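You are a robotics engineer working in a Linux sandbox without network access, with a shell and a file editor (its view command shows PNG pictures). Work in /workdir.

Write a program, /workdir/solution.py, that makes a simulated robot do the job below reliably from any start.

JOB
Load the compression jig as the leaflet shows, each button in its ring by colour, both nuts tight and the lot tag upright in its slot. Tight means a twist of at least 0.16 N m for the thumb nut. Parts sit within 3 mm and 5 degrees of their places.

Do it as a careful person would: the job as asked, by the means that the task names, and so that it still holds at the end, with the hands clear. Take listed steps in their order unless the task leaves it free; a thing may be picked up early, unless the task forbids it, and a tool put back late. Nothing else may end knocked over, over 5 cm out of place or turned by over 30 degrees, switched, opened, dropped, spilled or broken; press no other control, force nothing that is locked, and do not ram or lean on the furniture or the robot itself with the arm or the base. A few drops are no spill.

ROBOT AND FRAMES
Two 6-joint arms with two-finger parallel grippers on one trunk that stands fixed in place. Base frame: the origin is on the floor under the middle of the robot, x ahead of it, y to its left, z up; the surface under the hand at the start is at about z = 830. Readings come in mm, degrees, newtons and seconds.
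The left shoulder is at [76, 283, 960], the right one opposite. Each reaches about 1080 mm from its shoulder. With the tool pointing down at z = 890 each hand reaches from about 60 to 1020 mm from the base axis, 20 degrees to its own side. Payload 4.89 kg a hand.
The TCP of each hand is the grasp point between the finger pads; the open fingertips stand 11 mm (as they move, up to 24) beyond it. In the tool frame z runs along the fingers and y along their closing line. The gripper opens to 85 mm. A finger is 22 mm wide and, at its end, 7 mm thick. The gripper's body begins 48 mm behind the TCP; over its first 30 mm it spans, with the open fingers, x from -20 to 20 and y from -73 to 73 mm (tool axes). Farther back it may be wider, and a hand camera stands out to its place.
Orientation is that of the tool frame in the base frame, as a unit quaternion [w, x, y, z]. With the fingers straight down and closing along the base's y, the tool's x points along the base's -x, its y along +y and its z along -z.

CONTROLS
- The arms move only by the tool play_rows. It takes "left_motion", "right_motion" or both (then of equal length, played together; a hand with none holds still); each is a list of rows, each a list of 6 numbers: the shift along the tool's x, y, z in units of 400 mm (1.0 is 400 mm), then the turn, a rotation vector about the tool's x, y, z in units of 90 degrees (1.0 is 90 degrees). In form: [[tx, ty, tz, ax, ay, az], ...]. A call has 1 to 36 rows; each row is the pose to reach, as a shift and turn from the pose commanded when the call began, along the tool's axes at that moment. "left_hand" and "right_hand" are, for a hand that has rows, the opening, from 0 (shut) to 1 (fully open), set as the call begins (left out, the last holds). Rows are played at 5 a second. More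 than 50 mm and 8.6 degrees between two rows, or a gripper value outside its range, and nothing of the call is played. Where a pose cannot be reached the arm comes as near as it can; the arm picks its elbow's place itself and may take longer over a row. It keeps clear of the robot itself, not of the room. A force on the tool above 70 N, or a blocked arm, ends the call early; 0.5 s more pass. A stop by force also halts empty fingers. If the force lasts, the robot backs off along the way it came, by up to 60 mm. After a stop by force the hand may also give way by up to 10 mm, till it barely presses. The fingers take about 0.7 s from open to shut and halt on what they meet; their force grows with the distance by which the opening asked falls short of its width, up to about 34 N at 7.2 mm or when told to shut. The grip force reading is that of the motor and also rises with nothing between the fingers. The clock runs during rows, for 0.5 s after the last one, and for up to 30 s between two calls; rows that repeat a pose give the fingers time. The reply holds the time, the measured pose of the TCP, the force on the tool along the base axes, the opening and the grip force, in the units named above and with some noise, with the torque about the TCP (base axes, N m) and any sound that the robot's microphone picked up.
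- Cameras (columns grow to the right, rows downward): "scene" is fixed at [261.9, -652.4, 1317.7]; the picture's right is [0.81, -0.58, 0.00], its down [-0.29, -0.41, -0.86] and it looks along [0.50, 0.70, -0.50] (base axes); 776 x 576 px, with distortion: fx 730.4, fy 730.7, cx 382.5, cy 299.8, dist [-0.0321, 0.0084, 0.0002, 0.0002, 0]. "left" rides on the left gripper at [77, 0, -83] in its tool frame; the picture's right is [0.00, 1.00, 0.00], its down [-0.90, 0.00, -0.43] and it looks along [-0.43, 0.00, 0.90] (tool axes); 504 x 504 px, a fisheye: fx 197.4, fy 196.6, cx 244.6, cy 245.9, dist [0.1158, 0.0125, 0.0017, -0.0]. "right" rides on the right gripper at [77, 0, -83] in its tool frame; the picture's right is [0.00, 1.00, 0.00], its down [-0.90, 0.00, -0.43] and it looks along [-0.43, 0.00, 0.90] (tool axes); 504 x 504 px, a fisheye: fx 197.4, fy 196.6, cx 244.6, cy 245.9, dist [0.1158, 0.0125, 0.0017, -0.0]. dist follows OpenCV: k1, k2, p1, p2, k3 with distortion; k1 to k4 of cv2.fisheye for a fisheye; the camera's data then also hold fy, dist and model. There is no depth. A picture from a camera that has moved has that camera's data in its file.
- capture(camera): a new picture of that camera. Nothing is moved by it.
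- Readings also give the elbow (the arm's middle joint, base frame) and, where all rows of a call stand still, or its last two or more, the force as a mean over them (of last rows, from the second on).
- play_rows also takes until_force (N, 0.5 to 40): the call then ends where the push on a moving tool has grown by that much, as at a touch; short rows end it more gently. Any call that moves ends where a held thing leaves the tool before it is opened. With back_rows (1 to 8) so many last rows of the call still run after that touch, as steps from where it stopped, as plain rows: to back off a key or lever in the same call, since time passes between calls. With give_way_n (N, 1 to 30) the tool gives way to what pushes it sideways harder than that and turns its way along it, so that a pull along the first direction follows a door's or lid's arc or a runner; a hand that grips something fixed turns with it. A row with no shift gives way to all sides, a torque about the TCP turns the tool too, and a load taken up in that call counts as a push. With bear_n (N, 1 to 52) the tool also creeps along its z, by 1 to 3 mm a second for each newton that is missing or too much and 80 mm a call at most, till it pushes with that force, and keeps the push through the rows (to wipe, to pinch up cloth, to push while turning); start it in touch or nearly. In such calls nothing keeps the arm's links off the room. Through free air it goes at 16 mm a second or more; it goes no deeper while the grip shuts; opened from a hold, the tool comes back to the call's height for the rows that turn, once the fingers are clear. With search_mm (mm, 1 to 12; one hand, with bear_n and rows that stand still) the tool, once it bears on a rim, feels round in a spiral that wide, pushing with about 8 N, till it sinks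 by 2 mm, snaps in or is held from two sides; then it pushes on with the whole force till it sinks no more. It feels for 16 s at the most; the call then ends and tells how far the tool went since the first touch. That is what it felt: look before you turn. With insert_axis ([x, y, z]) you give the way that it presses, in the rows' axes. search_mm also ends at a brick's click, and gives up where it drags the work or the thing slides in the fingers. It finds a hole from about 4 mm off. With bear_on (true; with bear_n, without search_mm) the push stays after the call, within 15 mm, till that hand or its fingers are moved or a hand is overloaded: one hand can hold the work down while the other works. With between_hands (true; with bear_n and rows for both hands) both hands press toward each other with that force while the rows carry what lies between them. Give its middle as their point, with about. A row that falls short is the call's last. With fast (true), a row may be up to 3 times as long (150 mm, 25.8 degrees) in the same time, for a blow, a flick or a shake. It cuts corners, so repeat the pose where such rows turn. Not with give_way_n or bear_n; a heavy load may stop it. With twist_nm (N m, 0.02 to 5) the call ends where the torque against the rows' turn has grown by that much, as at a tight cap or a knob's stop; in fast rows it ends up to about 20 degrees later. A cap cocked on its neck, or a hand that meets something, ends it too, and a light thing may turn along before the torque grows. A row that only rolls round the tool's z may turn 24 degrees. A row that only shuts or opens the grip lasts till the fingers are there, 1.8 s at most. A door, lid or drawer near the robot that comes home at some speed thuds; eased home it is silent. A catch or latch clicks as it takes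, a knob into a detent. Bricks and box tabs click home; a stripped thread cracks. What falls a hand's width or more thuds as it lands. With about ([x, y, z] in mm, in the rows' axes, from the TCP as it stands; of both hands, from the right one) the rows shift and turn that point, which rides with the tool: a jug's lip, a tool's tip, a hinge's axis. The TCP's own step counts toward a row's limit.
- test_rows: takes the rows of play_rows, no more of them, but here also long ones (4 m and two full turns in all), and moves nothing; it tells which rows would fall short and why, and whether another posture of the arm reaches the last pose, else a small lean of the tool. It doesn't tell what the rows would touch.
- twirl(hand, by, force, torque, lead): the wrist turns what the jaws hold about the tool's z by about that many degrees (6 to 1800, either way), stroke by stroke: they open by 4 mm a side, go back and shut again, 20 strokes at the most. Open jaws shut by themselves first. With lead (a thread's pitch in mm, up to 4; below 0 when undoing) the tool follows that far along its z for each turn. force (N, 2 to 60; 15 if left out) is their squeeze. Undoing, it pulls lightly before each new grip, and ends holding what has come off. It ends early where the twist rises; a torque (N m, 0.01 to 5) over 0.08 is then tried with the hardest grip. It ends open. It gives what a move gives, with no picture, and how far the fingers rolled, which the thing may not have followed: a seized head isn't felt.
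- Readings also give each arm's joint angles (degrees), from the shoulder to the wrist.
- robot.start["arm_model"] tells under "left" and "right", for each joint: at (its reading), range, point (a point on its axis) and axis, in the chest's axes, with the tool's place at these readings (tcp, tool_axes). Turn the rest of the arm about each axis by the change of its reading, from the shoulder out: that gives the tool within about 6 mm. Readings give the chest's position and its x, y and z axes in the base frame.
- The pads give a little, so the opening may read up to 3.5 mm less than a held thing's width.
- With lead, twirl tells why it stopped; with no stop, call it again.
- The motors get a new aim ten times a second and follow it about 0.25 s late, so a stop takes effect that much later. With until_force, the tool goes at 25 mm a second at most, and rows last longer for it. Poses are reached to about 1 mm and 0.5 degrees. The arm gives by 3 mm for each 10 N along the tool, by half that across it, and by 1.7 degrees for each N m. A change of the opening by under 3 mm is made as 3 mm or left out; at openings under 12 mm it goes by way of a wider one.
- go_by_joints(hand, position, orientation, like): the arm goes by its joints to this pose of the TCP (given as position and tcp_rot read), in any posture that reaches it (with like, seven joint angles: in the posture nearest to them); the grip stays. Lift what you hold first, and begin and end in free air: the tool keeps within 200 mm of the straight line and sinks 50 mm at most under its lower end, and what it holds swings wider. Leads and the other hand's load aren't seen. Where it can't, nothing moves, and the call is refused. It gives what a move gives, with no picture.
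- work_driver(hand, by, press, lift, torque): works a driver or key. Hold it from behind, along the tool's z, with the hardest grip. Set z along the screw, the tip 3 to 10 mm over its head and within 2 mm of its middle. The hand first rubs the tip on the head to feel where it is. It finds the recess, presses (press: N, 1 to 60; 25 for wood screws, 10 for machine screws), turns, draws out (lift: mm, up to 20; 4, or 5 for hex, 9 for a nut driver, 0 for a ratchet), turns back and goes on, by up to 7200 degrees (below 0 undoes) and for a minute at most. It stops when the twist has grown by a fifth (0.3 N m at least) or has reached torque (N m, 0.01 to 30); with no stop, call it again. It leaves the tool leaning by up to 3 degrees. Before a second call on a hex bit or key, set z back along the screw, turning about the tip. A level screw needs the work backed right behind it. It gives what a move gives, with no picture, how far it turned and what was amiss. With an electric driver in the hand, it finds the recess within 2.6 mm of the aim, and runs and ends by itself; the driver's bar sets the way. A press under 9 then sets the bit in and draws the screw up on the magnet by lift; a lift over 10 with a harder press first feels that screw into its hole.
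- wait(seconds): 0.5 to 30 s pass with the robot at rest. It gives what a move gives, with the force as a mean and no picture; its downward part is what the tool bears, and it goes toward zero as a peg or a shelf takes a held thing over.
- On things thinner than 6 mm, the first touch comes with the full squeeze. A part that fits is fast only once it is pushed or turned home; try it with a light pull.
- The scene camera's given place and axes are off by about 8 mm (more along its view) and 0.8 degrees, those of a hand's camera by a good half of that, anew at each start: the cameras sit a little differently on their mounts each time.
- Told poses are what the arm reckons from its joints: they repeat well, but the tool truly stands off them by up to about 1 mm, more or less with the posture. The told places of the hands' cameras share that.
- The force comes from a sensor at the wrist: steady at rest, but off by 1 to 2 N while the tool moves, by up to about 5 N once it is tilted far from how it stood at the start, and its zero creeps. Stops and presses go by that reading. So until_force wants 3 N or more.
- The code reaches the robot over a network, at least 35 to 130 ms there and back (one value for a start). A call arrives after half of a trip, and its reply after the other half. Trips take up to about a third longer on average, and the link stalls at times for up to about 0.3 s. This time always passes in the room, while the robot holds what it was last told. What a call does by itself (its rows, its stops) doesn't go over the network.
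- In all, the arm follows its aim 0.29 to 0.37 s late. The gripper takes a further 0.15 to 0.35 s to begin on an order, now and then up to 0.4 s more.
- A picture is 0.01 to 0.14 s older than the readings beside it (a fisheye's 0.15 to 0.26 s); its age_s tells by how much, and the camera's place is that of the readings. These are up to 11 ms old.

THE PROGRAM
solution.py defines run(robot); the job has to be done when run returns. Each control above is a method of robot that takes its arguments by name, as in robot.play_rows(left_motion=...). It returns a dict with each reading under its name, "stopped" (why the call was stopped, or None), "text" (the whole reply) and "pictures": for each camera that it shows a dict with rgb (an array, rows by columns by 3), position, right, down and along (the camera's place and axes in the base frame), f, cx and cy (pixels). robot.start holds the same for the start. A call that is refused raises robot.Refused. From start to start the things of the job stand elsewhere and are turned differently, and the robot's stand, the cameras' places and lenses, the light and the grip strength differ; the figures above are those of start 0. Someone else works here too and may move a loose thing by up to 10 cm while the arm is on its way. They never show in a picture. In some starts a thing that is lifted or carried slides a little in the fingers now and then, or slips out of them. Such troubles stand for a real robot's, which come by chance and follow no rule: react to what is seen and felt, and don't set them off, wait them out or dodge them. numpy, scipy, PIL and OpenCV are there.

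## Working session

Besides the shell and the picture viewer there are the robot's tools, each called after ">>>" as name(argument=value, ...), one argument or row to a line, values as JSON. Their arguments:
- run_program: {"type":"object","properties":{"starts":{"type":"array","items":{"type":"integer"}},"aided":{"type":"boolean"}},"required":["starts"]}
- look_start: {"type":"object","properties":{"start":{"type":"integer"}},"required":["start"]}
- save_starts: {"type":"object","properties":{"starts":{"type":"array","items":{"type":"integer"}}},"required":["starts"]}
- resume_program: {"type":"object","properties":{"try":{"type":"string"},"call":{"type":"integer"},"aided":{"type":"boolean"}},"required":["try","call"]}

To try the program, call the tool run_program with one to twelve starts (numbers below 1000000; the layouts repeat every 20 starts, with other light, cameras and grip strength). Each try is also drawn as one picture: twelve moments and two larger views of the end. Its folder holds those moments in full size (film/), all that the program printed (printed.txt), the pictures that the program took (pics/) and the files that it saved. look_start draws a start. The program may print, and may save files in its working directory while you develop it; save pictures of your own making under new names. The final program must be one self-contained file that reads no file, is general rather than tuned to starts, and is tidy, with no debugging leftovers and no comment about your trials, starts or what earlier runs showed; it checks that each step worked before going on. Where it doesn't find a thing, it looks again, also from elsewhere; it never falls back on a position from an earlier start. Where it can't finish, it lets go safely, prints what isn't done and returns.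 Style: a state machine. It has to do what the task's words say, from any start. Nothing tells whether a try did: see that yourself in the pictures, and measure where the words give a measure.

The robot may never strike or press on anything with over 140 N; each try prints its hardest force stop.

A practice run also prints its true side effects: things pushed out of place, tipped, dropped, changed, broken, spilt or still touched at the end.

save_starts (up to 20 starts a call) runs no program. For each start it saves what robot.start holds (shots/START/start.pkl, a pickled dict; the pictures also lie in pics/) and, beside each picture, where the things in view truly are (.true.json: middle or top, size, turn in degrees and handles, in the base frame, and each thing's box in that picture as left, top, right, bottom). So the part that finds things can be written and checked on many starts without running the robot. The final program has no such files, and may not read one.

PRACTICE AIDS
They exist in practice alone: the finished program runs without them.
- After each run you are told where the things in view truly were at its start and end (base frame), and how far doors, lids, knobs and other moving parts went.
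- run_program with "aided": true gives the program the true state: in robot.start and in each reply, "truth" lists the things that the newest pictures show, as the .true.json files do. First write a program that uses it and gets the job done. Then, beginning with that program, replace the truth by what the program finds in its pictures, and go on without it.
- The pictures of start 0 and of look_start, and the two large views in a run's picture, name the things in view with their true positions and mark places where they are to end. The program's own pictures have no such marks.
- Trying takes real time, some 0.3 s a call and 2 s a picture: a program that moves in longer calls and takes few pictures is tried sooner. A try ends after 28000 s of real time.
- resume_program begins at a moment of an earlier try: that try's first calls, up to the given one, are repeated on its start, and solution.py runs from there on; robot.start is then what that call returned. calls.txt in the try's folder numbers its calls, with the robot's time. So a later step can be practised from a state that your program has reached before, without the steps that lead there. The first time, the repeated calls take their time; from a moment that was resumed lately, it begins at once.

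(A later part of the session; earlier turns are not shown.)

```bash
cd /workdir; cat dev/src/h_job.py
```

```text
# ----------------------------------------------------------------- the job

class State(Enum):
    SURVEY = auto()
    NEXT = auto()
    FIND = auto()
    SEARCH = auto()
    PICK = auto()
    SET_ASIDE = auto()
    HAND_OVER = auto()
    CARRY = auto()
    FIT = auto()
    TIGHTEN = auto()
    UNSCREW = auto()
    CHECK = auto()
    RECOVER = auto()
    FINISH = auto()
    DONE = auto()


# How often one step may enter a state before the job is given up.
PATIENCE = {State.SURVEY: 3, State.FIND: 40, State.SEARCH: 6, State.PICK: 12, State.CARRY: 14,
            State.UNSCREW: 3, State.CHECK: 14, State.RECOVER: 14}


class Job:
    """The state machine; each state is the method of its name and gives the next state."""

    def __init__(self, robot):
        self.robot = robot
        self.hands = [Hand(robot, "left"), Hand(robot, "right")]
        self.hand = self.hands[0]
        self.bench = Bench()
        self.steps = leaflet()
        self.visits = Counter()
        self.step = None
        self.part = None      # the sighting of the part in work
        self.views = []       # the close views of that part
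        self.blocked = []     # grasps that have failed on it
        self.held = None      # its pose in the tool's frame, while it is held
        self.lost_at = None   # where a part was last known to be

    def run(self):
        state = State.SURVEY
        while state is not State.DONE:
            self.visits[self.step, state] += 1
            if self.visits[self.step, state] > PATIENCE.get(state, np.inf):
                print(f"{self.step or 'survey'}: giving up at {state.name}")
                state = State.FINISH
            try:
                state = getattr(self, state.name.lower())()
            except (Setback, self.robot.Refused) as setback:
                print(f"{self.step or 'survey'}: {setback}")
                state = State.RECOVER

    # The states.

    def survey(self):
        """Look over the bench, calibrate both cameras and take stock."""
        bench = self.bench
        bench.views, ringed = [], []
        for hand in self.hands:
            views, seen = self.sweep(self.use(hand), 50 * (self.visits[None, State.SURVEY] - 1))
            bench.views += views
            ringed += seen
        ringed = sorted(distinct(ringed, 40), key=lambda part: (part.kind is PLATEN, part.middle[0]))
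        for hand in reversed(self.hands):
            for part in ringed:
                wanted = not hand.eye.calibrated or part.kind is JIG and bench.jig is None
                if wanted and hand.reaches(Pose.downward(*part.middle[:2], POST_TOP + 40)):
                    self.calibrate_on(self.use(hand), part)
            if not hand.eye.calibrated:
                raise Setback(f"the {hand.name} camera could not be calibrated")
        if bench.jig is None:
            raise Setback("the jig was not found")
        self.take_stock(bench.views)
        bench.measure()
        return State.NEXT

    def next(self):
        to_do = [step for step in self.steps if step not in self.bench.done]
        if not to_do:
            return State.FINISH
        self.step = to_do[0]
        self.bench.deck = self.step.floor
        self.blocked = []
        return State.FIND

    def find(self):
        """Take a close look at the most promising sighting of the part that is needed."""
        bench = self.bench
        plans = [(part, self.plan(part, self.hands)) for part in bench.stock if self.needed(part)]
        plans = [(part, plan) for part, plan in plans if plan]
        if not plans:
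            return State.SEARCH
        guess, plan = max(plans, key=lambda entry: entry[0].score + 0.2 * entry[1].direct + bench.astray(entry[0]))
        plain = guess.score > 0.45 and guess.level
        self.views = self.use(plan.hand).look_around(guess.middle, (-50, 50) if plain else (-90, -30, 30, 90))
        bench.forget(guess.middle)
        self.part = self.identify(self.views, guess)
        if self.part is None or self.part.score < 0.21:
            if guess.score > 0.3:
                self.lost_at = guess.middle
            return State.FIND
        bench.note([self.part])
        ready = self.part in bench.stock and self.needed(self.part) and self.plan(self.part, [self.hand])
        return State.PICK if ready else State.FIND

    def search(self):
        """Look again for what is missing: first where it was lost, then everywhere."""
        views = []
        if self.lost_at is not None:
            hand = self.use(self.nearest_hands(self.lost_at)[0])
            x, y = min(self.lost_at[0], self.bench.back - 40), self.lost_at[1]
            self.lost_at = None
            for dx, dy, yaw in ((-60, -10, 90), (40, -10, 90), (40, 0, 0), (40, 10, -90), (-60, 10, -90)):
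                views.append(hand.look_from((x + dx, y + dy), LOOKOUT - 30, yaw))
        else:
            for hand in self.hands:
                views += self.sweep(self.use(hand), 55 * self.visits[self.step, State.SEARCH] % 160 - 40)[0]
        self.bench.tumbled = True
        self.take_stock(views)
        return State.NEXT

    def pick(self):
        """Come down over the part and take it."""
        hand, part = self.hand, self.part
        grasp = self.plan(part, [hand]).grasp
        hand.travel(grasp.at_height(OVERHEAD), grasp_opening(part.kind), settle=1)
        self.blocked.append(grasp)
        hand.feel(grasp, settle=2)
        if np.linalg.norm(hand.pose.p - grasp.p) > 2.8:
            raise Setback("something is in the way of the fingers")
        self.bench.forget(part.middle)
        self.held = in_tool(hand.pose, part)
        self.held.p[1] = 0.0
        if part.kind is FALLEN_TAG:
            hand.pinch()
        else:
            hand.grip(0)
        hand.rise(self.carrying_height())
        if hand.empty:
            raise Setback("the fingers are empty")
        self.blocked = []
        if not ((part.level or part.kind is TAG) and hand.holds(part.kind) and self.direct(hand, part, self.held)):
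            return State.SET_ASIDE
        return State.HAND_OVER if part.kind is FALLEN_TAG or part.upturned else State.CARRY

    def set_aside(self):
        """Put the held part down, to be taken afresh: flat, and where both hands can get it."""
        hand, kind = self.hand, self.part.kind
        spot = self.part.pose if kind in (PLATEN, TAG) else self.resting_place(kind)
        if kind.round:
            lean = wrap(np.degrees(np.arctan2(self.held.R[0, 2], -self.held.R[2, 2])), 180)
            most = 35 if abs(lean) > 55 else 25
            tool = Pose.downward(0, 0, 0) @ Pose(R=turn((0, np.clip(lean, -most, most), 0)))
            goal = tool.shifted(spot.p - UP * kind.rim / 2 - (tool @ self.held).apply((0, 0, -kind.rim / 2)))
        else:
            ways = (spot,) if kind is FALLEN_TAG else (spot, spot @ HALF_TURN)
            goal = min((way @ self.held.inverse() for way in ways),
                       key=lambda pose: abs(wrap(pose.yaw - hand.pose.yaw)))
        hand.travel(goal.at_height(self.carrying_height()), settle=0)
        if not hand.feel(goal.shifted(-8 * UP)):
            raise Setback("the part has not touched down")
        self.let_go()
        self.bench.note([Sighting(kind, spot, 1, self.part.colour)])
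        return State.FIND

    def hand_over(self):
        """Pass a fallen tag or an upturned nut to the other hand, which takes it by its top."""
        giver, taker, kind = self.hand, self.partner(self.hand), self.step.kind
        spot = self.resting_place(kind)
        meeting = np.array([max(self.bench.front + 60, 520), 0, BENCH + 190])
        lean = (90 if kind is NUT else 45) * taker.side
        top = self.held.apply((FALLEN_TAG.length / 2, 0, -1)) if kind is TAG else self.held.p
        offer = Pose(meeting, turn((lean, 0, 0))) @ Pose.downward(0, 0, 0, 90 * taker.side) @ Pose(-top)
        take = Pose(meeting, turn((-lean, 0, 0))) @ plain_hold(kind).inverse()
        back = Pose((0, 0, -70))
        giver.travel(Pose.downward(*offer.p, 90 * taker.side), settle=0)
        giver.move(offer, settle=3)
        taker.travel(Pose.downward(*(take @ back).p), grasp_opening(kind), settle=0)
        taker.move(take @ back, settle=3)
        taker.feel(take.shifted(giver.pose.apply(top) - meeting), settle=2)
        taker.grip(0)
        if taker.holds(kind):
            self.hand, self.part, self.held = taker, Sighting(kind, spot, 1), plain_hold(kind)
        self.partner(self.hand).grip(55)
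        for hand in (taker, giver):
            hand.move(hand.pose @ back, settle=0)
        self.use(self.hand)
        return State.CARRY if self.hand is taker and self.seating(taker, self.held) else State.SET_ASIDE

    def carry(self):
        """Bring the part over its seat, and see how it is held and where the jig is."""
        hand, kind = self.hand, self.part.kind
        over = self.seating(hand, self.held).at_height(self.carrying_height())
        if kind is PLATEN:  # straight over the jig it would hide it
            over = over @ Pose((0, np.copysign(30, over.local(hand.shoulder)[1]), 0))
        hand.travel(over)
        view = hand.look()
        if kind is not TAG:
            seen = locate_held(view, kind, self.held)
            self.held = in_tool(view.tool, seen, level=seen.pose.tilt < 12)
            if seen.pose.tilt >= 12:
                return State.SET_ASIDE
        if not self.track_jig([view]):
            self.relocate_jig()
        return State.FIT if hand.holds(kind) and self.seating(hand, self.held) else State.SET_ASIDE

    def fit(self):
        """Lower the part into its seat; where it meets a rim, let it find its way in."""
        hand, step = self.hand, self.step
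        goal = self.seating(hand, self.held)
        rim = {BUTTON: step.floor, TAG: SLOT_TOP}.get(step.kind, POST_TOP) - step.floor
        home = NUT_TRAVEL if step.kind is NUT else 0.0
        hand.move(goal.at_height(self.carrying_height()))
        if step.kind is TAG:
            self.lead_in(goal)
        hand.feel(goal.shifted(-9 * UP))
        for options, over in (({"give_way_n": 3}, home), ({"search_mm": 4}, rim - 4), ({"give_way_n": 3}, home)):
            if step.kind is not BUTTON and max(over, home) + 1.5 < hand.pose.p[2] - goal.p[2] < rim + 10:
                hand.press(8, **options)
                hand.feel(hand.pose.at_height(goal.p[2] - 9))
        short, aside = hand.pose.p[2] - goal.p[2] - home, gap(hand.pose.p, goal.p)
        if abs(short) > (10 if step.kind is TAG else 7) or aside > 5:
            raise Setback(f"the part stops {short:.0f} mm over its seat and {aside:.0f} mm beside it")
        if step.kind is NUT:
            if not hand.catch_thread():
                raise Setback("the nut has not caught its thread")
            self.held = None
            return State.TIGHTEN
        felt = step.kind is SPACER and hand.holds(SPACER)  # it gets down here only with the post in its bore
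        self.let_go()
        if felt:
            self.bench.complete(step)
        return State.NEXT if felt else State.CHECK

    def tighten(self):
        """Run the nut down its post until it takes the full twist."""
        hand = self.hand
        post = hand.pose.p
        for _ in range(5):
            if hand.twirl(720) or hand.empty:
                hand.rise(OVERHEAD)
                return State.CHECK
            hand.move(Pose.downward(*post[:2], hand.pose.p[2]))
        print(f"{self.step}: it does not come tight")
        self.part.pose = (self.bench.jig @ self.step.seat).shifted(NUT_TRAVEL / 2 * UP)
        return State.UNSCREW

    def unscrew(self):
        """Take a nut that has not gone on properly off its post again."""
        hand = self.hand
        grasp = grasp_pose(self.part, 0)
        hand.travel(grasp.at_height(OVERHEAD), grasp_opening(NUT))
        hand.feel(grasp)
        self.held = in_tool(hand.pose, self.part, level=True)
        for _ in range(5):
            hand.twirl(-720)
            if hand.opening < NUT.width + 2:
                return State.RECOVER
            hand.move(grasp.at_height(hand.pose.p[2]))
        self.held = None
        print(f"{self.step}: it does not come off")
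        return State.FINISH

    def check(self):
        """See that the part sits where it belongs, and that the buttons beside it still do."""
        bench, step = self.bench, self.step
        yaws = tag_yaws(bench.jig) if step.kind is TAG else (-40, 40)
        views = self.hand.look_around(bench.jig.p if step.kind is BUTTON else (bench.jig @ step.seat).p, yaws)
        if not self.track_jig(views) and self.relocate_jig() > 5:
            return State.CHECK
        bench.complete(step)
        row = [other for other in bench.done if other.kind is step.kind is BUTTON and other.floor == step.floor]
        following = State.NEXT
        for other in row or [step]:
            seat = bench.jig @ other.seat
            seen = locate_seated(views, other.kind, seat)
            there = seen.score > (0.19 if other.kind is SPACER else 0.25)
            if there:
                right = sits_right(seen, seat)
            else:
                right = other.colour and button_colour(views, Sighting(BUTTON, seat, 0)) == other.colour
            if right:
                continue
            print(f"{other}: it does not sit right")
            bench.done.remove(other)
            if not there:
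                self.lost_at, following = seat.p, State.SEARCH
            elif other.kind is NUT:
                self.part, following = seen, State.UNSCREW
            else:
                bench.note([Sighting(other.kind, seen.pose, 1, other.colour)])
        return following

    def recover(self):
        """Get the hand clear, with or without its part, and look for a part that has got away."""
        hand = self.hand
        if self.step is None:
            hand.rise(LOOKOUT)
            return State.SURVEY
        if self.held is None:
            hand.rise(OVERHEAD)
            return State.FIND
        hand.grip(0)
        if hand.empty:
            self.held, self.lost_at = None, hand.pose.p
            hand.rise(OVERHEAD)
            over_seat = gap(self.lost_at, (self.bench.jig @ self.step.seat).p) < 10
            return State.CHECK if over_seat and self.step.kind is not NUT else State.SEARCH
        self.use(hand).rise(self.carrying_height())
        upright = self.part.kind is self.step.kind and self.part.level and not self.part.upturned
        again = self.visits[self.step, State.RECOVER] % 2 and upright and self.seating(hand, self.held)
        return State.CARRY if again else State.SET_ASIDE

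    def finish(self):
        """Put down what is still held, get the hands clear and tell what is left undone."""
        actions = [self.set_aside] if self.held is not None else []
        for action in actions + [hand.park for hand in self.hands]:
            try:
                action()
            except (Setback, self.robot.Refused) as setback:
                print(f"While clearing away: {setback}")
        for step in self.steps:
            if step not in self.bench.done:
                print(f"Not done: {step}")
        return State.DONE

    # Looking.

    def sweep(self, hand, offset):
        """Views over this hand's half of the bench, and the jig and platens in them."""
        views, ringed = [], []
        rows, places = [500, 690], [470, 310, 150, -10]
        for x in rows:
            for y in places:
                views.append(hand.look_from((x, hand.side * (y + offset)), LOOKOUT, -90 * hand.side))
                ringed += ringed_parts(views[-1])
            places.reverse()
            farthest = max((part.middle[0] for part in ringed), default=0)
            if len(rows) == 2 and x == rows[-1] and farthest > x + 70:
                rows.append(farthest - 10)
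        return views, ringed

    def calibrate_on(self, hand, part):
        x, y, _ = part.middle
        views = [hand.look_from((x + dx, y + dy), OVERHEAD + dz, yaw) for dx, dy, dz, yaw in (
            (0, 0, 0, -85), (0, 0, 0, 0), (0, 0, 0, 85), (-40, 40, 40, 30), (-40, -40, -20, -30))]
        top = BASE_TOP if part.kind is JIG else TRAY + 16
        pose = calibrate(views, part.kind, Pose.level(x, y, top, part.pose.yaw))
        if pose and part.kind is JIG:
            self.bench.jig = face_slot(views, pose)

    def take_stock(self, views):
        bench = self.bench
        ringed = distinct([part for view in views for part in ringed_parts(view)], 40)
        bench.note(part for part in ringed if part.kind is PLATEN and gap(part.middle, bench.jig.p) > 10)
        bench.note(loose_parts(views, bench.rests))

    def identify(self, views, guess):
        """What these views show at the place of an earlier sighting."""
        if guess.kind is PLATEN:
            pose = align(views, PLATEN.outline, guess.pose, (LOOSE, LOOSE, 10, 3, 3, LOOSE), (5, 3, 2, 1.5))
            score = min(support([view], PLATEN.outline, pose) for view in views)
            return Sighting(PLATEN, pose, score) if score > 0.5 else None
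        slot = self.bench.jig @ self.steps[-1].seat
        if guess.kind is TAG and gap(guess.middle, slot.p) < 20:
            return locate_seated(views, TAG, slot)
        if guess.kind.round:
            return identify_round(views, guess.middle, self.bench.rests, within=12)
        return identify_tag(views, guess.middle, self.bench.rests, guess.kind)

    def track_jig(self, views):
        """Whether the jig still stands where it did; several views also follow its creep."""
        bench = self.bench
        for view in views:
            if self.step.floor > BASE_TOP or self.step.kind is TAG:
                view.cover(bench.jig.at_height(max(self.step.floor, POST_TOP - 12)), PLATEN)
            if self.held is not None:
                view.cover(view.tool @ self.held, self.part.kind)
        there = support(views, LOADED_JIG.outline, bench.jig, within=1.5) > 0.55
        if there and len(views) > 1:
            bench.jig = align(views, LOADED_JIG.outline, bench.jig, (0.3, 0.3, 0.01, 0.01, 0.01, 0.2), (2, 1.5))
        for view in views:
            view.covers.clear()
        return there

    def relocate_jig(self):
        """Look at the jig from both sides, past what the hand holds; gives how far it has been moved."""
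        before = self.bench.jig
        opening = 85 if self.held is None else None
        views = [self.hand.look_from(before.p + (0, y, 0), LOOKOUT - 30, 0, opening) for y in (-130, 130)]
        if not self.track_jig(views):
            places = level_grid((0, 0), 100, 100, 0, 20).reshape(-1, 3)
            poses = [before @ Pose.level(*place, yaw) for place in places for yaw in range(-40, 41, 4)]
            self.bench.jig = locate(views, LOADED_JIG, poses, 10).pose.at_height(BASE_TOP)
            if not self.track_jig(views):
                self.bench.jig = before
                raise Setback("the jig is not to be seen")
        return gap(before.p, self.bench.jig.p)

    # Planning and handling.

    def partner(self, hand):
        return self.hands[1 - self.hands.index(hand)]

    def use(self, hand):
        """Work with this hand, the other one being out of its way."""
        self.partner(hand).park()
        self.hand = hand
        return hand

    def nearest_hands(self, point):
        return sorted(self.hands, key=lambda hand: gap(hand.shoulder, point))

    def needed(self, part):
        """Whether it is the step's part, or stands so steeply that it has to be laid flat to tell."""
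        steep = part.pose.tilt > 50 and part.score > 0.21
        return steep or (part.kind.name, part.colour) == (self.step.kind.name, self.step.colour)

    def carrying_height(self):
        """The TCP's height at which the held part clears the jig."""
        return POST_TOP + 16 + self.part.kind.height + self.held.p[2]

    def seating(self, hand, held):
        """The tool's pose that has a part held like this in its seat, if the hand gets there."""
        seat = self.bench.jig @ self.step.seat
        seats = [Pose(seat.p)] if self.step.kind is NUT else [seat, seat @ HALF_TURN]
        poses = [seat @ held.inverse() for seat in seats]
        lift = (POST_TOP + 16 - self.step.floor) * UP
        poses = [pose for pose in poses if abs(pose.yaw) < YAW_LIMIT and hand.reaches(pose.shifted(lift))]
        return min(poses, key=lambda pose: abs(pose.yaw), default=None)

    def direct(self, hand, part, held):
        """Whether a part that is held like this gets to its seat without being put down."""
        if part.kind is FALLEN_TAG:
            return held.R[0, 0] < 0 and self.seating(self.partner(hand), plain_hold(TAG)) is not None
        return part.upturned or self.seating(hand, held) is not None

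    def plan(self, part, hands):
        """How one of these hands can take a part, if possible in a direct way."""
        options = [grasp for grasp in grasps(part, self.views, self.bench.tall_things())
                   if not any(gap(grasp.p, failed.p) < 2 and abs(wrap(grasp.yaw - failed.yaw, 180)) < 12
                              for failed in self.blocked)]
        hands = [hand for hand in self.nearest_hands(part.middle) if hand in hands]
        able = [(hand, grasp) for grasp in options for hand in hands if hand.reaches(grasp.shifted(30 * UP))]
        for hand, grasp in able:
            if self.direct(hand, part, in_tool(grasp, part, level=True)):
                return Plan(hand, grasp, True)
        return Plan(*able[0], False) if able else None

    def resting_place(self, kind):
        """A clear spot for a part near the hand, if possible in reach of the other hand too."""
        spots = self.bench.clear_spots(kind, self.hand.pose.p)
        for hands in (self.hands, [self.hand]):
            for spot in spots:
                if all(hand.spare_reach(Pose.downward(*spot.p[:2], OVERHEAD)) > 30 for hand in hands):
                    return spot
        raise Setback("there is no room to lay the part down")

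    def lead_in(self, goal):
        """Put one corner of the tag into the slot, bring it to the slot's end, and stand the tag up there."""
        def tool(along, high, angle, slid=0.0):
            offset = Pose((along, 0, high + slid))
            return goal @ self.held @ offset @ cocked(angle, slid) @ self.held.inverse()

        hand = self.hand
        end = min((-1, 1), key=lambda end: tool(0, 0, 10 * end).tilt + 90 * (not hand.reaches(tool(0, 30, 10 * end))))
        hand.move(tool(-4 * end, 30, 10 * end), settle=0)
        dipped = tool(-4 * end, 8, 10 * end)
        slid = hand.pose.p[2] - dipped.p[2] + 2 if hand.feel(dipped) else 0.0
        path = ((-4, 10), (-1, 10), (1.6, 10), (1.6, 10), (1.8, 7), (2, 4), (2.3, 1), (2.3, 1), (0, 0), (0, 0))
        hand.play([tool(along * end, 8, angle * end, slid) for along, angle in path])

    def let_go(self):
        hand = self.hand
        hand.grip(self.part.kind.width + 11)
        self.held = None
        hand.rise(OVERHEAD)


def run(robot):
    Job(robot).run()
```

```bash
cd /workdir; cat dev/src/a_geometry.py dev/src/b_models.py dev/src/g_hand.py
```

```text
"""Load the compression jig as its leaflet shows.

The program is a state machine (see Job). It surveys the bench with the hand
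cameras, calibrates them on the engraved rings, and then takes each step of the
leaflet through FIND, PICK, CARRY, FIT and CHECK. Lengths are in mm and angles
in degrees, in the robot's base frame unless said otherwise.
"""
import functools
import itertools
from collections import Counter
from dataclasses import dataclass, field
from enum import Enum, auto

import cv2
import numpy as np
from scipy.spatial.transform import Rotation

# Heights of the surfaces.
BENCH = 830.0
TRAY = BENCH + 8.0
BASE_TOP = BENCH + 18.0
SLOT_TOP = BENCH + 30.0
POST_TOP = BENCH + 71.0

# The jig, in its own frame: x along the rings, the slot at the (-x, -y) corner.
RING_PITCH = 36.0
RING_RADIUS = 15.85
POST_X = 66.0
SLOT_XY = (-62.0, -46.0)
THREAD_PITCH = 1.25
NUT_TRAVEL = 8.5  # from where a nut rests on its post down to the platen
NUT_TORQUE = 0.28  # N m; tight is 0.16 or more

FINGER_WIDTH = 22.0
YAW_LIMIT = 115.0
STEEP = 75.0  # a round part that tilts more than this stands on its edge

UP = np.array([0.0, 0.0, 1.0])


# ---------------------------------------------------------------- geometry

def unit(v):
    return v / (np.linalg.norm(v, axis=-1, keepdims=True) + 1e-12)


def turn(vector):
    """Rotation matrix of a rotation vector in degrees."""
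    return Rotation.from_rotvec(np.asarray(vector, float), degrees=True).as_matrix()


def wrap(angle, period=360.0):
    return (angle + period / 2) % period - period / 2


def heading(angle):
    return np.array([np.cos(np.radians(angle)), np.sin(np.radians(angle)), 0.0])


def gap(a, b):
    """Distance of two points as seen from above."""
    return float(np.hypot(a[0] - b[0], a[1] - b[1]))


class Pose:
    """A rigid frame: rotation R and origin p."""

    def __init__(self, p=(0, 0, 0), R=np.eye(3)):
        self.p = np.array(p, float)
        self.R = np.array(R, float)

    @staticmethod
    def level(x, y, z, yaw=0.0):
        return Pose((x, y, z), turn(UP * yaw))

    @staticmethod
    def downward(x, y, z, yaw=0.0):
        """The tool pointing down; at yaw 0 its camera is on the robot's side."""
        return Pose((x, y, z), turn(UP * yaw) @ np.diag([-1.0, 1.0, -1.0]))

    def __matmul__(self, other):
        return Pose(self.R @ other.p + self.p, self.R @ other.R)

    def inverse(self):
        return Pose(-self.R.T @ self.p, self.R.T)

    def apply(self, points):
        return np.asarray(points, float) @ self.R.T + self.p

    def local(self, points):
        return (np.asarray(points, float) - self.p) @ self.R

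    def shifted(self, by):
        return Pose(self.p + by, self.R)

    def at_height(self, z):
        return Pose((self.p[0], self.p[1], z), self.R)

    def nudged(self, twist):
        """Shifted by twist[:3] and turned about its own origin by twist[3:]."""
        return Pose(self.p + twist[:3], turn(twist[3:]) @ self.R)

    def twist_to(self, other):
        rotation = Rotation.from_matrix(other.R @ self.R.T)
        return np.r_[other.p - self.p, rotation.as_rotvec(degrees=True)]

    @property
    def yaw(self):
        return float(np.degrees(np.arctan2(-self.R[0, 1], self.R[1, 1])))

    @property
    def tilt(self):
        """The angle of the z axis from the vertical, up or down."""
        return float(np.degrees(np.arccos(min(1.0, abs(self.R[2, 2])))))


HALF_TURN = Pose.level(0, 0, 0, 180)


# ------------------------------------------------------------- part models

class Outline:
    """Points on a part's edges, in a frame at the middle of its top.

    facing holds two directions for each point: it shows to a camera on either
    side, or to any if both are zero. Line points lie on a thin dark line, all
    others on a step of colour.
    """

    def __init__(self, points, tangents, line=False, weight=1.0, facing=0.0):
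        self.points = np.asarray(points, float)
        self.tangents = np.broadcast_to(tangents, self.points.shape)
        self.facing = np.broadcast_to(facing, (len(self.points), 2, 3))
        self.line = np.broadcast_to(line, len(self.points))
        self.weight = np.broadcast_to(weight, len(self.points))

    def __add__(self, other):
        names = ("points", "tangents", "line", "weight", "facing")
        return Outline(*(np.concatenate([getattr(self, n), getattr(other, n)]) for n in names))


def circle(radius, count, x=0.0, z=0.0, side=False, end=0, **style):
    """A circle that shows from its side, from its upper (1) or lower (-1) end, or always."""
    angles = (np.arange(count) + 0.5) * 2 * np.pi / count
    outward = np.c_[np.cos(angles), np.sin(angles), np.zeros(count)]
    facing = np.stack(np.broadcast_arrays(outward * side, UP * end), 1)
    return Outline(radius * outward + (x, 0, z), np.cross(UP, outward), facing=facing, **style)


def polyline(corners, spacing, **style):
    points, tangents = [], []
    corners = np.asarray(corners, float)
    for a, b in zip(corners[:-1], corners[1:]):
        count = max(1, round(np.linalg.norm(b - a) / spacing))
        points.append(a + (np.arange(count)[:, None] + 0.5) / count * (b - a))
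        tangents.append(np.tile(unit(b - a), (count, 1)))
    return Outline(np.concatenate(points), np.concatenate(tangents), **style)


def rectangle(half_x, half_y, spacing, middle=(0, 0, 0), **style):
    signs = np.array([(-1, -1, 0), (1, -1, 0), (1, 1, 0), (-1, 1, 0), (-1, -1, 0)])
    return polyline(signs * (half_x, half_y, 0) + middle, spacing, **style)


@dataclass(frozen=True)
class Kind:
    """A kind of part. The fingers close on its width, down to a depth under its top.

    The rim is how far down from the top it has that width. A round part has a
    second outline for when it stands on its edge, with its y level.
    """
    name: str
    length: float
    width: float
    height: float
    rim: float
    depth: float = 0.0
    bore: float = 0.0
    outline: Outline = field(default=None, compare=False)
    on_edge: Outline = field(default=None, compare=False)

    @property
    def round(self):
        return self.length == self.width

    def outline_in(self, pose):
        return self.on_edge if self.round and pose.tilt > STEEP else self.outline


def wheel(radius, top, bottom):
    """The two rims of a cylinder that lies on its side, and its flanks as seen from above."""
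    flanks = [polyline([(0, y, top), (0, y, bottom)], 1.5) for y in (-radius, radius)]
    return (circle(radius, 40, z=top, side=True, end=1) + circle(radius, 40, z=bottom, side=True, end=-1)
            + flanks[0] + flanks[1])


def round_kind(name, diameter, height, rim, depth, bevel, bore=0.0, hub=0.0):
    outline = (circle(diameter / 2 - bevel, 40, side=True, end=1)
               + circle(diameter / 2 - 0.3, 40, z=0.3 - rim, side=True, end=-1, weight=0.4))
    if bore:
        outline += circle(bore / 2, 24, end=1) + circle(bore / 2, 24, z=-height, end=-1)
    if hub:
        outline += circle(hub / 2, 24, z=-height, end=-1, weight=0.4)
    return Kind(name, diameter, diameter, height, rim, depth, bore, outline,
                wheel(diameter / 2 - 0.2, -0.2, 0.2 - rim))


def tag_edges(side):
    """The tag's contour as seen from one side of it."""
    top = polyline([(-17, -1.2 * side, 0), (17, -1.2 * side, 0)], 1.5, facing=(0, 5 * side, 0.5))
    ends = [polyline([(x, 0, -2), (x, 0, -26)], 2, facing=(0, side, 0)) for x in (-18.4, 18.4)]
    return top + ends[0] + ends[1]


RINGS = (circle(RING_RADIUS, 40, x=-RING_PITCH, line=True) + circle(RING_RADIUS, 40, line=True)
         + circle(RING_RADIUS, 40, x=RING_PITCH, line=True))
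BASE_EDGE = rectangle(89.2, 54.3, 5, weight=0.25)
SLOT_EDGE = rectangle(18.8, 3.2, 3, (*SLOT_XY, SLOT_TOP - BASE_TOP), weight=0.25)
PLATEN_EDGE = (rectangle(79.5, 24.6, 5, weight=0.25)
               + circle(5.0, 16, x=-POST_X, weight=0.5) + circle(5.0, 16, x=POST_X, weight=0.5))

JIG = Kind("jig", 180, 110, 18, rim=18, outline=RINGS + BASE_EDGE)
LOADED_JIG = Kind("jig", 180, 110, 18, rim=18, outline=BASE_EDGE + SLOT_EDGE)
PLATEN = Kind("platen", 160, 50, 8, rim=8, depth=15, outline=RINGS + PLATEN_EDGE)
SPACER = round_kind("spacer", 20, 9.4, rim=9.4, depth=8, bevel=0.3, bore=9.3)
BUTTON = round_kind("button", 29, 12.5, rim=12.5, depth=11, bevel=0.25)
NUT = round_kind("thumb nut", 30, 16, rim=10.5, depth=11.5, bevel=0.8, bore=8.1, hub=14)
TAG = Kind("lot tag", 36, 2, 42, rim=15, depth=15, outline=tag_edges(1) + tag_edges(-1))
FALLEN_TAG = Kind("lot tag", 42, 36, 2, rim=2, depth=2, outline=rectangle(21, 18, 2))  # x toward its top


def cocked(angle, slid=0.0):
    """The tag's turn in its own plane, about the bottom corner that this leaves lowest."""
    corner = Pose((np.copysign(TAG.length / 2, angle), 0, -TAG.height - slid))
    return corner @ Pose(R=turn((0, angle, 0))) @ corner.inverse()


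@dataclass(eq=False)
class Step:
    """A step of the leaflet: a part, and its seat's place and floor on the jig."""
    kind: Kind
    x: float
    y: float
    floor: float
    colour: str = None

    @property
    def seat(self):
        return Pose.level(self.x, self.y, self.floor + self.kind.height - BASE_TOP)

    def __str__(self):
        name = f"{self.colour} {self.kind.name}" if self.colour else self.kind.name
        return f"{name} at {self.x:+.0f} mm, {self.floor - BASE_TOP:.0f} mm over the base"


def leaflet():
    """The steps in their order; the colours run from the slot's end."""
    steps, floor = [], BASE_TOP
    for colours in (("pink", "white", "blue"), ("red", "yellow", "green")):
        steps += [Step(SPACER, x, 0, floor) for x in (-POST_X, POST_X)]
        steps += [Step(BUTTON, RING_PITCH * (i - 1), 0, floor, colour) for i, colour in enumerate(colours)]
        steps.append(Step(PLATEN, 0, 0, floor + BUTTON.height))
        floor += BUTTON.height + PLATEN.height
    steps += [Step(NUT, x, 0, floor) for x in (-POST_X, POST_X)]
    return steps + [Step(TAG, *SLOT_XY, BASE_TOP)]


# ------------------------------------------------------------------- hands

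class Setback(Exception):
    """A step has not gone as planned."""


OVERHEAD = BENCH + 136
LOOKOUT = BENCH + 210
ROW_LIMIT = 36
TOUCH = 4.0

# The arm: both long links stretched, the wrist's sideways offset, its link, and the tool.
ARM_SPAN, WRIST_ASIDE, WRIST_LINK, TOOL_LENGTH = 817.0, 127.0, 100.0, 242.0


class Hand:
    """One arm with its gripper and its camera."""

    def __init__(self, robot, name):
        self.robot = robot
        self.name = name
        self.side = 1 if name == "left" else -1
        self.reading = robot.start
        self.shoulder = np.add(robot.start["chest position"], robot.start["arm_model"][name]["point"][0])
        self.eye = Eye(self.pose, robot.start["pictures"][name])

    def read(self, name):
        return self.reading[f"{self.name}_{name}"]

    @property
    def pose(self):
        w, x, y, z = self.read("tcp_rot")
        return Pose(self.read("position"), Rotation.from_quat([x, y, z, w]).as_matrix())

    @property
    def opening(self):
        return float(self.read("grip_width"))

    @property
    def empty(self):
        return self.opening < 1

    def holds(self, kind):
        """Whether the fingers stand as far apart as such a part is wide."""
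        return not self.empty and -3.5 < self.opening - kind.width < 2.5

    def spare_reach(self, pose):
        """By how much the arm could stretch farther than this pose needs."""
        wrist = pose.apply((0, 0, -TOOL_LENGTH)) - self.shoulder
        outward = unit(wrist * (1, 1, 0))
        link = unit(np.array([-pose.R[2, 2], pose.R[:, 2] @ outward]))
        ahead = np.sqrt(max(gap(wrist, (0, 0)) ** 2 - WRIST_ASIDE ** 2, 0))
        return ARM_SPAN - np.linalg.norm((ahead, wrist[2]) - WRIST_LINK * link)

    def reaches(self, pose):
        return self.spare_reach(pose) > 6

    def nearest(self, pose):
        """The pose, leaning outward and then drawn back as far as it is out of reach."""
        outward = unit((pose.p - self.shoulder) * (1, 1, 0))
        while not self.reaches(pose):
            lean = np.cross(outward, UP) * (pose.tilt < 40)
            pose = pose.nudged(np.r_[-outward, lean])
        return pose

    def play(self, poses, opening=None, **options):
        """Run through the poses; gives whether a touch that was asked for ended that."""
        steps = [self.pose.inverse() @ pose for pose in poses]
        options[f"{self.name}_motion"] = [
            [*(step.p / 400), *(Rotation.from_matrix(step.R).as_rotvec(degrees=True) / 90)] for step in steps]
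        if opening is not None:
            options[f"{self.name}_hand"] = float(np.clip(opening / 85, 0, 1))
        self.reading = self.robot.play_rows(**options)
        stopped = self.reading["stopped"]
        if stopped and "as was asked" not in stopped and "search_mm" not in options:
            raise Setback(stopped)
        return bool(stopped)

    def move(self, goal, opening=None, settle=1, **options):
        """Go straight to the goal, easing in and out."""
        start = self.pose
        twist = start.twist_to(goal)
        count = int(1.5 * max(np.linalg.norm(twist[:3]) / 45, np.linalg.norm(twist[3:]) / 8.2)) + 1
        if count + settle > ROW_LIMIT:
            return (self.move(start.nudged(twist / 2), opening, 0, **options)
                    or self.move(goal, None, settle, **options))
        shares = np.arange(1, count + 1) / count
        poses = [start.nudged(twist * s * s * (3 - 2 * s)) for s in shares]
        return self.play(poses + [goal] * settle, opening, **options)

    def feel(self, goal, settle=1):
        """Go slowly to the goal; gives whether a touch came first."""
        return self.move(goal, settle=settle, until_force=TOUCH)

    def rise(self, z):
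        if self.pose.p[2] < z - 2:
            self.move(self.nearest(self.pose.at_height(z)), settle=0)

    def unwind(self):
        """Point the tool down again by the joints, since a level wrist may have flipped."""
        goal = Pose.downward(*self.pose.p + (0, 150 * self.side, 30))
        x, y, z, w = Rotation.from_matrix(goal.R).as_quat()
        self.reading = self.robot.go_by_joints(hand=self.name, position=list(goal.p), orientation=[w, x, y, z],
                                               like=list(self.robot.start[f"{self.name}_joint angles"]))

    def travel(self, goal, opening=None, settle=3):
        """Rise to the goal's height or the clear one, and go across to the goal."""
        if self.pose.tilt > 60:
            self.unwind()
        self.rise(min(goal.p[2], OVERHEAD))
        if abs(goal.yaw - self.pose.yaw) > 150:
            self.move(Pose.downward(*(self.pose.p + goal.p) / 2, (self.pose.yaw + goal.yaw) / 2), settle=0)
        self.move(self.nearest(goal), opening, settle)

    def park(self):
        home = Pose.downward(430, 400 * self.side, LOOKOUT + 40)
        if gap(self.pose.p, home.p) > 10:
            self.travel(home, settle=0)

    def grip(self, opening):
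        self.play([self.pose] * 3, opening)

    def press(self, force, **options):
        """Push straight down until nothing gives, then take the push off."""
        rows = 2 if "search_mm" in options else 30
        self.play([self.pose] * rows, bear_n=force, insert_axis=list(-UP @ self.pose.R), **options)
        if "search_mm" not in options:
            self.move(self.pose.shifted(0.25 * force * UP))

    def pinch(self):
        """Shut the fingers with their tips on the surface."""
        self.play([self.pose] * 8, bear_n=3)
        self.play([self.pose] * 6, 0, bear_n=3)

    def catch_thread(self):
        """Press the held nut onto its post and turn it; gives whether it then resists a pull."""
        self.play([self.pose] * 8, bear_n=5, give_way_n=2)
        self.play([self.pose @ Pose.level(0, 0, 0, angle) for angle in (15, 30, 45, 60)], bear_n=5)
        resting = self.pose
        self.move(resting.shifted(6 * UP), settle=2, until_force=8)
        caught = self.pose.p[2] < resting.p[2] + 2
        if caught:
            self.play([self.pose] * 8, bear_n=5, give_way_n=2)
        return caught

    def twirl(self, by):
        """Turn the nut between the fingers, on or off; gives whether the full twist ended that."""
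        self.reading = self.robot.twirl(hand=self.name, by=by, force=20, torque=NUT_TORQUE * (1 + (by < 0)),
                                        lead=float(np.copysign(THREAD_PITCH, by)))
        return "torque asked for" in (self.reading["stopped"] or "")

    def look(self):
        picture = self.robot.capture(camera=self.name)["pictures"][self.name]
        return View(self.eye, picture, self.pose.p, self.opening)

    def look_from(self, point, z, yaw, opening=85):
        self.travel(Pose.downward(point[0], point[1], z, yaw), opening)
        return self.look()

    def look_around(self, point, yaws=(-50, 50)):
        """Close views of a point from several sides, the nearest side first."""
        ordered = sorted(yaws, reverse=self.pose.yaw > np.mean(yaws))
        return [self.look_from(point, OVERHEAD, yaw) for yaw in ordered]


@dataclass
class Plan:
    """A hand, its grasp for a part, and whether that grasp leads on to the seat."""
    hand: Hand
    grasp: Pose
    direct: bool
```

```bash
cd /workdir; cat dev/src/c_vision.py dev/src/d_find.py
```

```text
# ---------------------------------------------------------------- pictures

def finger_reach(opening):
    """How far the fingertips stand beyond the TCP at this opening."""
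    return float(np.interp(opening, (0, 8, 20, 27, 36, 45, 60, 85),
                           (23.6, 24.0, 23.9, 23.5, 22.7, 21.4, 18.4, 10.5)))


def told_camera(picture):
    axes = np.array([picture["right"], picture["down"], picture["along"]], float).T
    return Pose(picture["position"], Rotation.from_matrix(axes).as_matrix())


def sample(image, pixels, mode=cv2.INTER_LINEAR):
    """The image's values at pixels, an array of shape (rows, columns, 2)."""
    return cv2.remap(image, pixels.astype(np.float32), None, mode, borderMode=cv2.BORDER_REPLICATE)


def edge_field(image, softness):
    """Edge directions as doubled angles, of length near 1 on any clear edge."""
    smooth = cv2.GaussianBlur(image, (0, 0), 0.7)
    gx = cv2.Sobel(smooth, cv2.CV_32F, 1, 0) / 8
    gy = cv2.Sobel(smooth, cv2.CV_32F, 0, 1) / 8
    doubled = np.dstack([(gx * gx - gy * gy).mean(2), 2 * (gx * gy).mean(2)])
    size = np.linalg.norm(doubled, axis=2, keepdims=True) + 1e-6
    return doubled / size * np.sqrt(size) / (np.sqrt(size) + softness)


class Eye:
    """A hand camera: where it is told to sit on the tool, and where it does."""

    def __init__(self, tool, picture):
        self.told_mount = tool.inverse() @ told_camera(picture)
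        self.mount = self.told_mount
        self.calibrated = False


class View:
    """One picture of a hand camera."""

    def __init__(self, eye, picture, position, opening):
        self.eye = eye
        self.opening = opening
        self.tool = Pose(position, told_camera(picture).R @ eye.told_mount.R.T)
        self.image = np.asarray(picture["rgb"], np.float32)
        self.focal = np.array([picture["f"], picture["fy"]], float)
        self.centre = np.array([picture["cx"], picture["cy"]], float)
        self.lens = np.r_[np.asarray(picture["dist"], float)[::-1], 1.0]
        self.covers = []

    def edges(self):
        return edge_field(self.image, 4.0)

    def roughness(self):
        """Near 1 along edges, near 0 on plain surfaces and on their soft highlights."""
        band = abs(cv2.GaussianBlur(self.image, (0, 0), 1.2) - cv2.GaussianBlur(self.image, (0, 0), 2.5)).max(2)
        return cv2.dilate(band ** 2 / (band ** 2 + 5.0 ** 2), np.ones((3, 3), np.uint8))

    @property
    def camera(self):
        return self.tool @ self.eye.mount

    def project(self, points):
        q = self.camera.local(points)
        radius = np.hypot(q[..., 0], q[..., 1]) + 1e-9
        angle = np.arctan2(radius, q[..., 2])
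        scale = angle * np.polyval(self.lens, angle ** 2) / radius
        return q[..., :2] * scale[..., None] * self.focal + self.centre

    def cover(self, pose, kind):
        """Note a part whose top hides what lies under it."""
        self.covers.append((pose, kind.length / 2 + 3, kind.width / 2 + 3))

    def shows(self, points):
        """Which points are in the picture, clear of the gripper and the covers."""
        points = np.asarray(points, float)
        seen = unit(self.camera.local(points))[..., 2] > np.cos(np.radians(63))
        eye = self.eye.mount.p
        ray = self.tool.local(points) - eye
        run = np.maximum(-ray[..., 0], 1e-6)
        front = eye + ray * np.minimum((eye[0] - 13) / run, 1)[..., None]
        back = eye + ray * np.minimum((eye[0] + 12) / run, 1)[..., None]
        free = (front[..., 0] > 13.01) | (front[..., 2] > finger_reach(self.opening) + 2)
        between = (np.maximum(abs(front[..., 1]), abs(back[..., 1])) < self.opening / 2 - 0.5)
        seen &= free | (between & (front[..., 2] > -22))
        for pose, half_x, half_y in self.covers:
            eye, q = pose.local(self.camera.p), pose.local(points)
            hit = eye + (q - eye) * (eye[2] / (eye[2] - q[..., 2]))[..., None]
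            seen &= (q[..., 2] > -1) | (abs(hit[..., 0]) > half_x) | (abs(hit[..., 1]) > half_y)
        return seen

    def colours(self, points):
        return sample(self.image, self.project(points)[None])[0]

    def plan(self, grid):
        """The picture as seen from straight above, on a grid of level points."""
        return sample(self.image, self.project(grid), cv2.INTER_CUBIC)

    def draw(self, outline, pose):
        """The outline's visible points: their indices, pixels and normals."""
        points = pose.apply(outline.points)
        facing = ((outline.facing @ pose.R.T) * unit(self.camera.p - points)[:, None]).sum(2).max(1)
        index = np.flatnonzero(self.shows(points) & (facing >= 0.2 * outline.facing.any((1, 2))))
        pixels = self.project(points[index])
        along = unit(self.project(points[index] + 0.1 * outline.tangents[index] @ pose.R.T) - pixels)
        return index, pixels, np.c_[along[:, 1], -along[:, 0]]

    def match(self, outline, pose, shifts):
        """How well the outline lies on edges, for each of these shifts of its pose.

        All directions of edge count alike, so that a straight line is no match for a thin oval.
        """
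        index, pixels, normals = self.draw(outline, pose)
        if len(index) < 12:
            return np.zeros(len(shifts))
        moved = self.project(pose.p + shifts) - self.project(pose.p)
        field = sample(self.edges, moved[:, None] + pixels)
        doubled = np.c_[normals[:, 0] ** 2 - normals[:, 1] ** 2, 2 * normals[:, 0] * normals[:, 1]]
        weight = outline.weight[index]
        weight = weight / ((normals @ normals.T) ** 8 @ weight + 0.05 * weight.sum())
        return np.einsum("spk,pk->s", field, doubled * weight[:, None]) / weight.sum()

    def trace(self, outline, pose, reach):
        """Find the edge within reach pixels of each visible point of the outline."""
        index, pixels, normals = self.draw(outline, pose)
        if not len(index):
            return Marks(self, index, pixels, normals, np.zeros(0))
        offsets = np.arange(-reach - 1.75, reach + 1.76, 0.25)
        across = pixels[:, None] + offsets[None, :, None] * normals[:, None]
        aside = 0.7 * np.c_[-normals[:, 1], normals[:, 0]][:, None]
        profile = sum(sample(self.image, across + k * aside, cv2.INTER_CUBIC) for k in (-1, 0, 1)) / 3
        grey = profile.mean(2)
        before, after = grey[:, :-12], grey[:, 12:]
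        dip = (before + after) / 2 - grey[:, 6:-6] - 0.3 * abs(before - after)
        step = np.sqrt(((profile[:, 9:-3] - profile[:, 3:-9]) ** 2).mean(2))
        response = np.where(outline.line[index, None], dip, step)
        offsets = offsets[6:-6]
        peak = (response[:, 1:-1] >= response[:, :-2]) & (response[:, 1:-1] >= response[:, 2:])
        nearness = 1 / (1 + (offsets[1:-1] / reach) ** 2)
        best = (response[:, 1:-1] * peak * nearness).argmax(1)
        rows = np.arange(len(index))
        a, b, c = (response[rows, best + k] for k in range(3))
        offset = offsets[best + 1] + 0.25 * np.clip((a - c) / (2 * (a - 2 * b + c) - 1e-9), -1, 1)
        strength = np.where(peak[rows, best] & (b > 4), b / (abs(b) + 10), 0.0)
        return Marks(self, index, pixels + offset[:, None] * normals, normals, strength)


@dataclass
class Marks:
    """Where one view shows the edges of an outline."""
    view: View
    index: np.ndarray
    pixels: np.ndarray
    normals: np.ndarray
    strength: np.ndarray

    def misses(self, points):
        return ((self.view.project(points) - self.pixels) * self.normals).sum(1)


LOOSE = 50.0
LEVEL_PLAY = np.array([LOOSE, LOOSE, 0.01, 0.01, 0.01, LOOSE])
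EDGE_NOISE = 0.4


def align(views, outline, pose, play, reaches=(3, 2, 1.5, 1.5), prior=None, eye=None):
    """Move the pose until the outline lies on the edges in all views.

    play is how far each of its six freedoms may stray from the prior pose.
    With an eye, that camera's mount is adjusted along with it.
    """
    prior = prior or pose
    for reach in reaches:
        traced = [view.trace(outline, pose, reach) for view in views]
        for _ in range(3):
            stiffness = np.r_[1 / np.asarray(play, float) ** 2, np.full(6, 1e12)]
            strayed = np.r_[prior.twist_to(pose), np.zeros(6)]
            if eye:
                stiffness[6:] = 1 / np.array([8, 8, 8, 0.8, 0.8, 0.8]) ** 2
                strayed[6:] = eye.told_mount.twist_to(eye.mount)
            matrix, pull = np.diag(stiffness), -stiffness * strayed
            for marks in traced:
                points = pose.apply(outline.points[marks.index])
                miss = marks.misses(points)
                slope = np.stack([marks.misses(points + 0.01 * e) - miss for e in np.eye(3)], 1) / 0.01
                spin = np.radians(np.cross(points - pose.p, slope))
                swing = np.radians(np.cross(points - marks.view.camera.p, slope))
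                axes = marks.view.tool.R
                jacobian = np.hstack([slope, spin, -slope @ axes, -swing @ axes])
                weight = marks.strength * outline.weight[marks.index] / EDGE_NOISE ** 2
                weight = weight / (1 + (miss / (0.3 * reach)) ** 2)
                matrix += jacobian.T @ (jacobian * weight[:, None])
                pull -= jacobian.T @ (miss * weight)
            change = np.linalg.solve(matrix, pull)
            pose = pose.nudged(change[:6])
            if eye:
                eye.mount = eye.mount.nudged(change[6:])
    return pose


def support(views, outline, pose, within=0.8):
    """The share of the outline's visible points that lie on an edge."""
    found = visible = 0.0
    for view in views:
        marks = view.trace(outline, pose, 2)
        close = abs(marks.misses(pose.apply(outline.points[marks.index]))) < within
        found += outline.weight[marks.index] @ (close & (marks.strength > 0))
        visible += outline.weight[marks.index].sum()
    return found / max(visible, 0.15 * outline.weight.sum() * len(views), 1e-9)


def level_grid(middle, half_x, half_y, z, spacing=1.0):
    """Points on a level plane; x grows along the columns, y along the rows."""
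    x, y = np.meshgrid(middle[0] + np.arange(-half_x, half_x + 0.01, spacing),
                       middle[1] + np.arange(-half_y, half_y + 0.01, spacing))
    return np.dstack([x, y, np.full_like(x, z)])


def peaks(response, least, apart):
    """Rows and columns of the local maxima, the highest first."""
    top = cv2.dilate(response, np.ones((2 * apart + 1, 2 * apart + 1), np.uint8))
    places = np.argwhere((response >= top) & (response > least))
    return places[np.argsort(-response[places[:, 0], places[:, 1]])]


def annulus(radius, blur):
    """A ring-shaped kernel of sum 1, and the angle of each of its cells."""
    y, x = np.mgrid[-20:21, -20:21]
    ring = np.exp(-0.5 * ((np.hypot(x, y) - radius) / blur) ** 2)
    return (ring / ring.sum()).astype(np.float32), np.arctan2(y, x).astype(np.float32)


# ---------------------------------------------------------- finding things

@dataclass(eq=False)
class Sighting:
    """A part as it was seen, and how well its outline fitted. Only a button has a colour."""
    kind: Kind
    pose: Pose
    score: float
    colour: str = None

    @property
    def middle(self):
        """The middle of what the fingers close on."""
        return self.pose.apply((0, 0, -self.kind.rim / 2))

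    @property
    def level(self):
        return self.pose.tilt < 10

    @property
    def on_edge(self):
        return self.pose.tilt > STEEP

    @property
    def upturned(self):
        return self.level and self.pose.R[2, 2] < 0

    def overlaps(self, point, margin=0.0):
        x, y, _ = self.pose.local((*point[:2], self.pose.p[2]))
        return abs(x) < self.kind.length / 2 + margin and abs(y) < self.kind.width / 2 + margin


def distinct(sightings, apart):
    """The best of the sightings at each place."""
    ranked = sorted(sightings, key=lambda sighting: -sighting.score)
    return [a for i, a in enumerate(ranked) if all(gap(a.middle, b.middle) > apart for b in ranked[:i])]


def ring_rows(view, near=None):
    """Level poses at the middle of each row of three engraved rings, the clearest first."""
    kernel = annulus(RING_RADIUS, 0.9)[0] - annulus(RING_RADIUS - 4, 1.5)[0]
    rows = []
    for z in BASE_TOP + np.array([3, -8, 14, 25]):
        grid = level_grid(view.camera.p, 260, 300, z) if near is None else level_grid(near, 95, 95, z)
        grey = view.plan(grid).mean(2)
        dip = cv2.GaussianBlur(grey, (0, 0), 2.5) - cv2.GaussianBlur(grey, (0, 0), 0.8)
        dip = np.tanh(dip / 3) * view.shows(grid)
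        response = cv2.filter2D(dip.astype(np.float32), -1, kernel)
        places = tuple(peaks(response, 0.22, 8)[:40].T)
        rings, clarity = grid[places], response[places]
        for m, middle in enumerate(rings):
            around = np.flatnonzero(abs(np.linalg.norm(rings - middle, axis=1) - RING_PITCH) < 3)
            for a, b in itertools.combinations(around, 2):
                if gap((rings[a] + rings[b]) / 2, middle) < 1.6:
                    along = rings[b] - rings[a]
                    pose = Pose.level(*rings[[a, b, m]].mean(0), np.degrees(np.arctan2(along[1], along[0])))
                    rows.append(Sighting(PLATEN, pose, clarity[[a, b, m]].min()))
    return [row.pose for row in distinct(rows, 25)]


def face_slot(views, pose):
    """The jig's pose, turned half round if that brings the slot onto the dark block."""
    block = level_grid(SLOT_XY, 18, 4, 6, 2).reshape(-1, 3)
    options = (pose, pose @ HALF_TURN)
    shade = [np.median(np.vstack([view.colours(points)[view.shows(points)] for view in views]))
             for points in (option.apply(block) for option in options)]
    return options[int(np.argmin(shade))] if min(shade) < 0.8 * max(shade) else None


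def ringed_parts(view):
    """The jig and the platens that a view shows."""
    found = []
    for row in ring_rows(view):
        pose = align([view], RINGS, row, (LOOSE, LOOSE, 10, 0.01, 0.01, LOOSE), (2, 1.5))
        options = []
        for kind, edge in ((JIG, BASE_EDGE), (PLATEN, PLATEN_EDGE)):
            fitted = align([view], kind.outline, pose, (LOOSE, LOOSE, 10, 0.5, 0.5, LOOSE), (2, 1.5))
            options.append((min(support([view], edge, fitted), support([view], RINGS, fitted)), kind, fitted))
        certainty, kind, pose = max(options, key=lambda option: option[0])
        if certainty > 0.5 and abs(pose.p[2] - BASE_TOP) < 30:
            found.append(Sighting(kind, pose, certainty))
    return found


def calibrate(views, kind, pose):
    """Fit a hand camera's mount to its views of a ringed part; gives the part's pose."""
    eye = views[0].eye
    eye.mount = eye.told_mount
    matched = []
    for view in views:
        rows = [row for row in ring_rows(view, pose.p) if gap(row.p, pose.p) < 25]
        if rows:
            row = Pose.level(*rows[0].p, pose.yaw + wrap(rows[0].yaw - pose.yaw, 180))
            matched.append((view, align([view], RINGS, row, (LOOSE, LOOSE, 10, 0.01, 0.01, LOOSE))))
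    if len(matched) < 3:
        return None

    # Each view alone puts the part elsewhere; a shift of the camera explains that.
    matrix = np.vstack([np.hstack([np.eye(3)[:, :2], -view.tool.R]) for view, _ in matched])
    target = np.concatenate([seen.p - UP * pose.p[2] for _, seen in matched])
    x, y, *shift = np.linalg.lstsq(matrix, target, rcond=None)[0]
    eye.mount = eye.mount.shifted(shift)
    pose = Pose.level(x, y, pose.p[2], np.median([seen.yaw - pose.yaw for _, seen in matched]) + pose.yaw)
    pose = align(views, RINGS, pose, LEVEL_PLAY, (3, 2), eye=eye)
    pose = align(views, kind.outline, pose, LEVEL_PLAY, (2, 1.5, 1.5), eye=eye)
    eye.calibrated = support(views, RINGS, pose, within=0.5) > 0.6
    return pose if eye.calibrated else None
```

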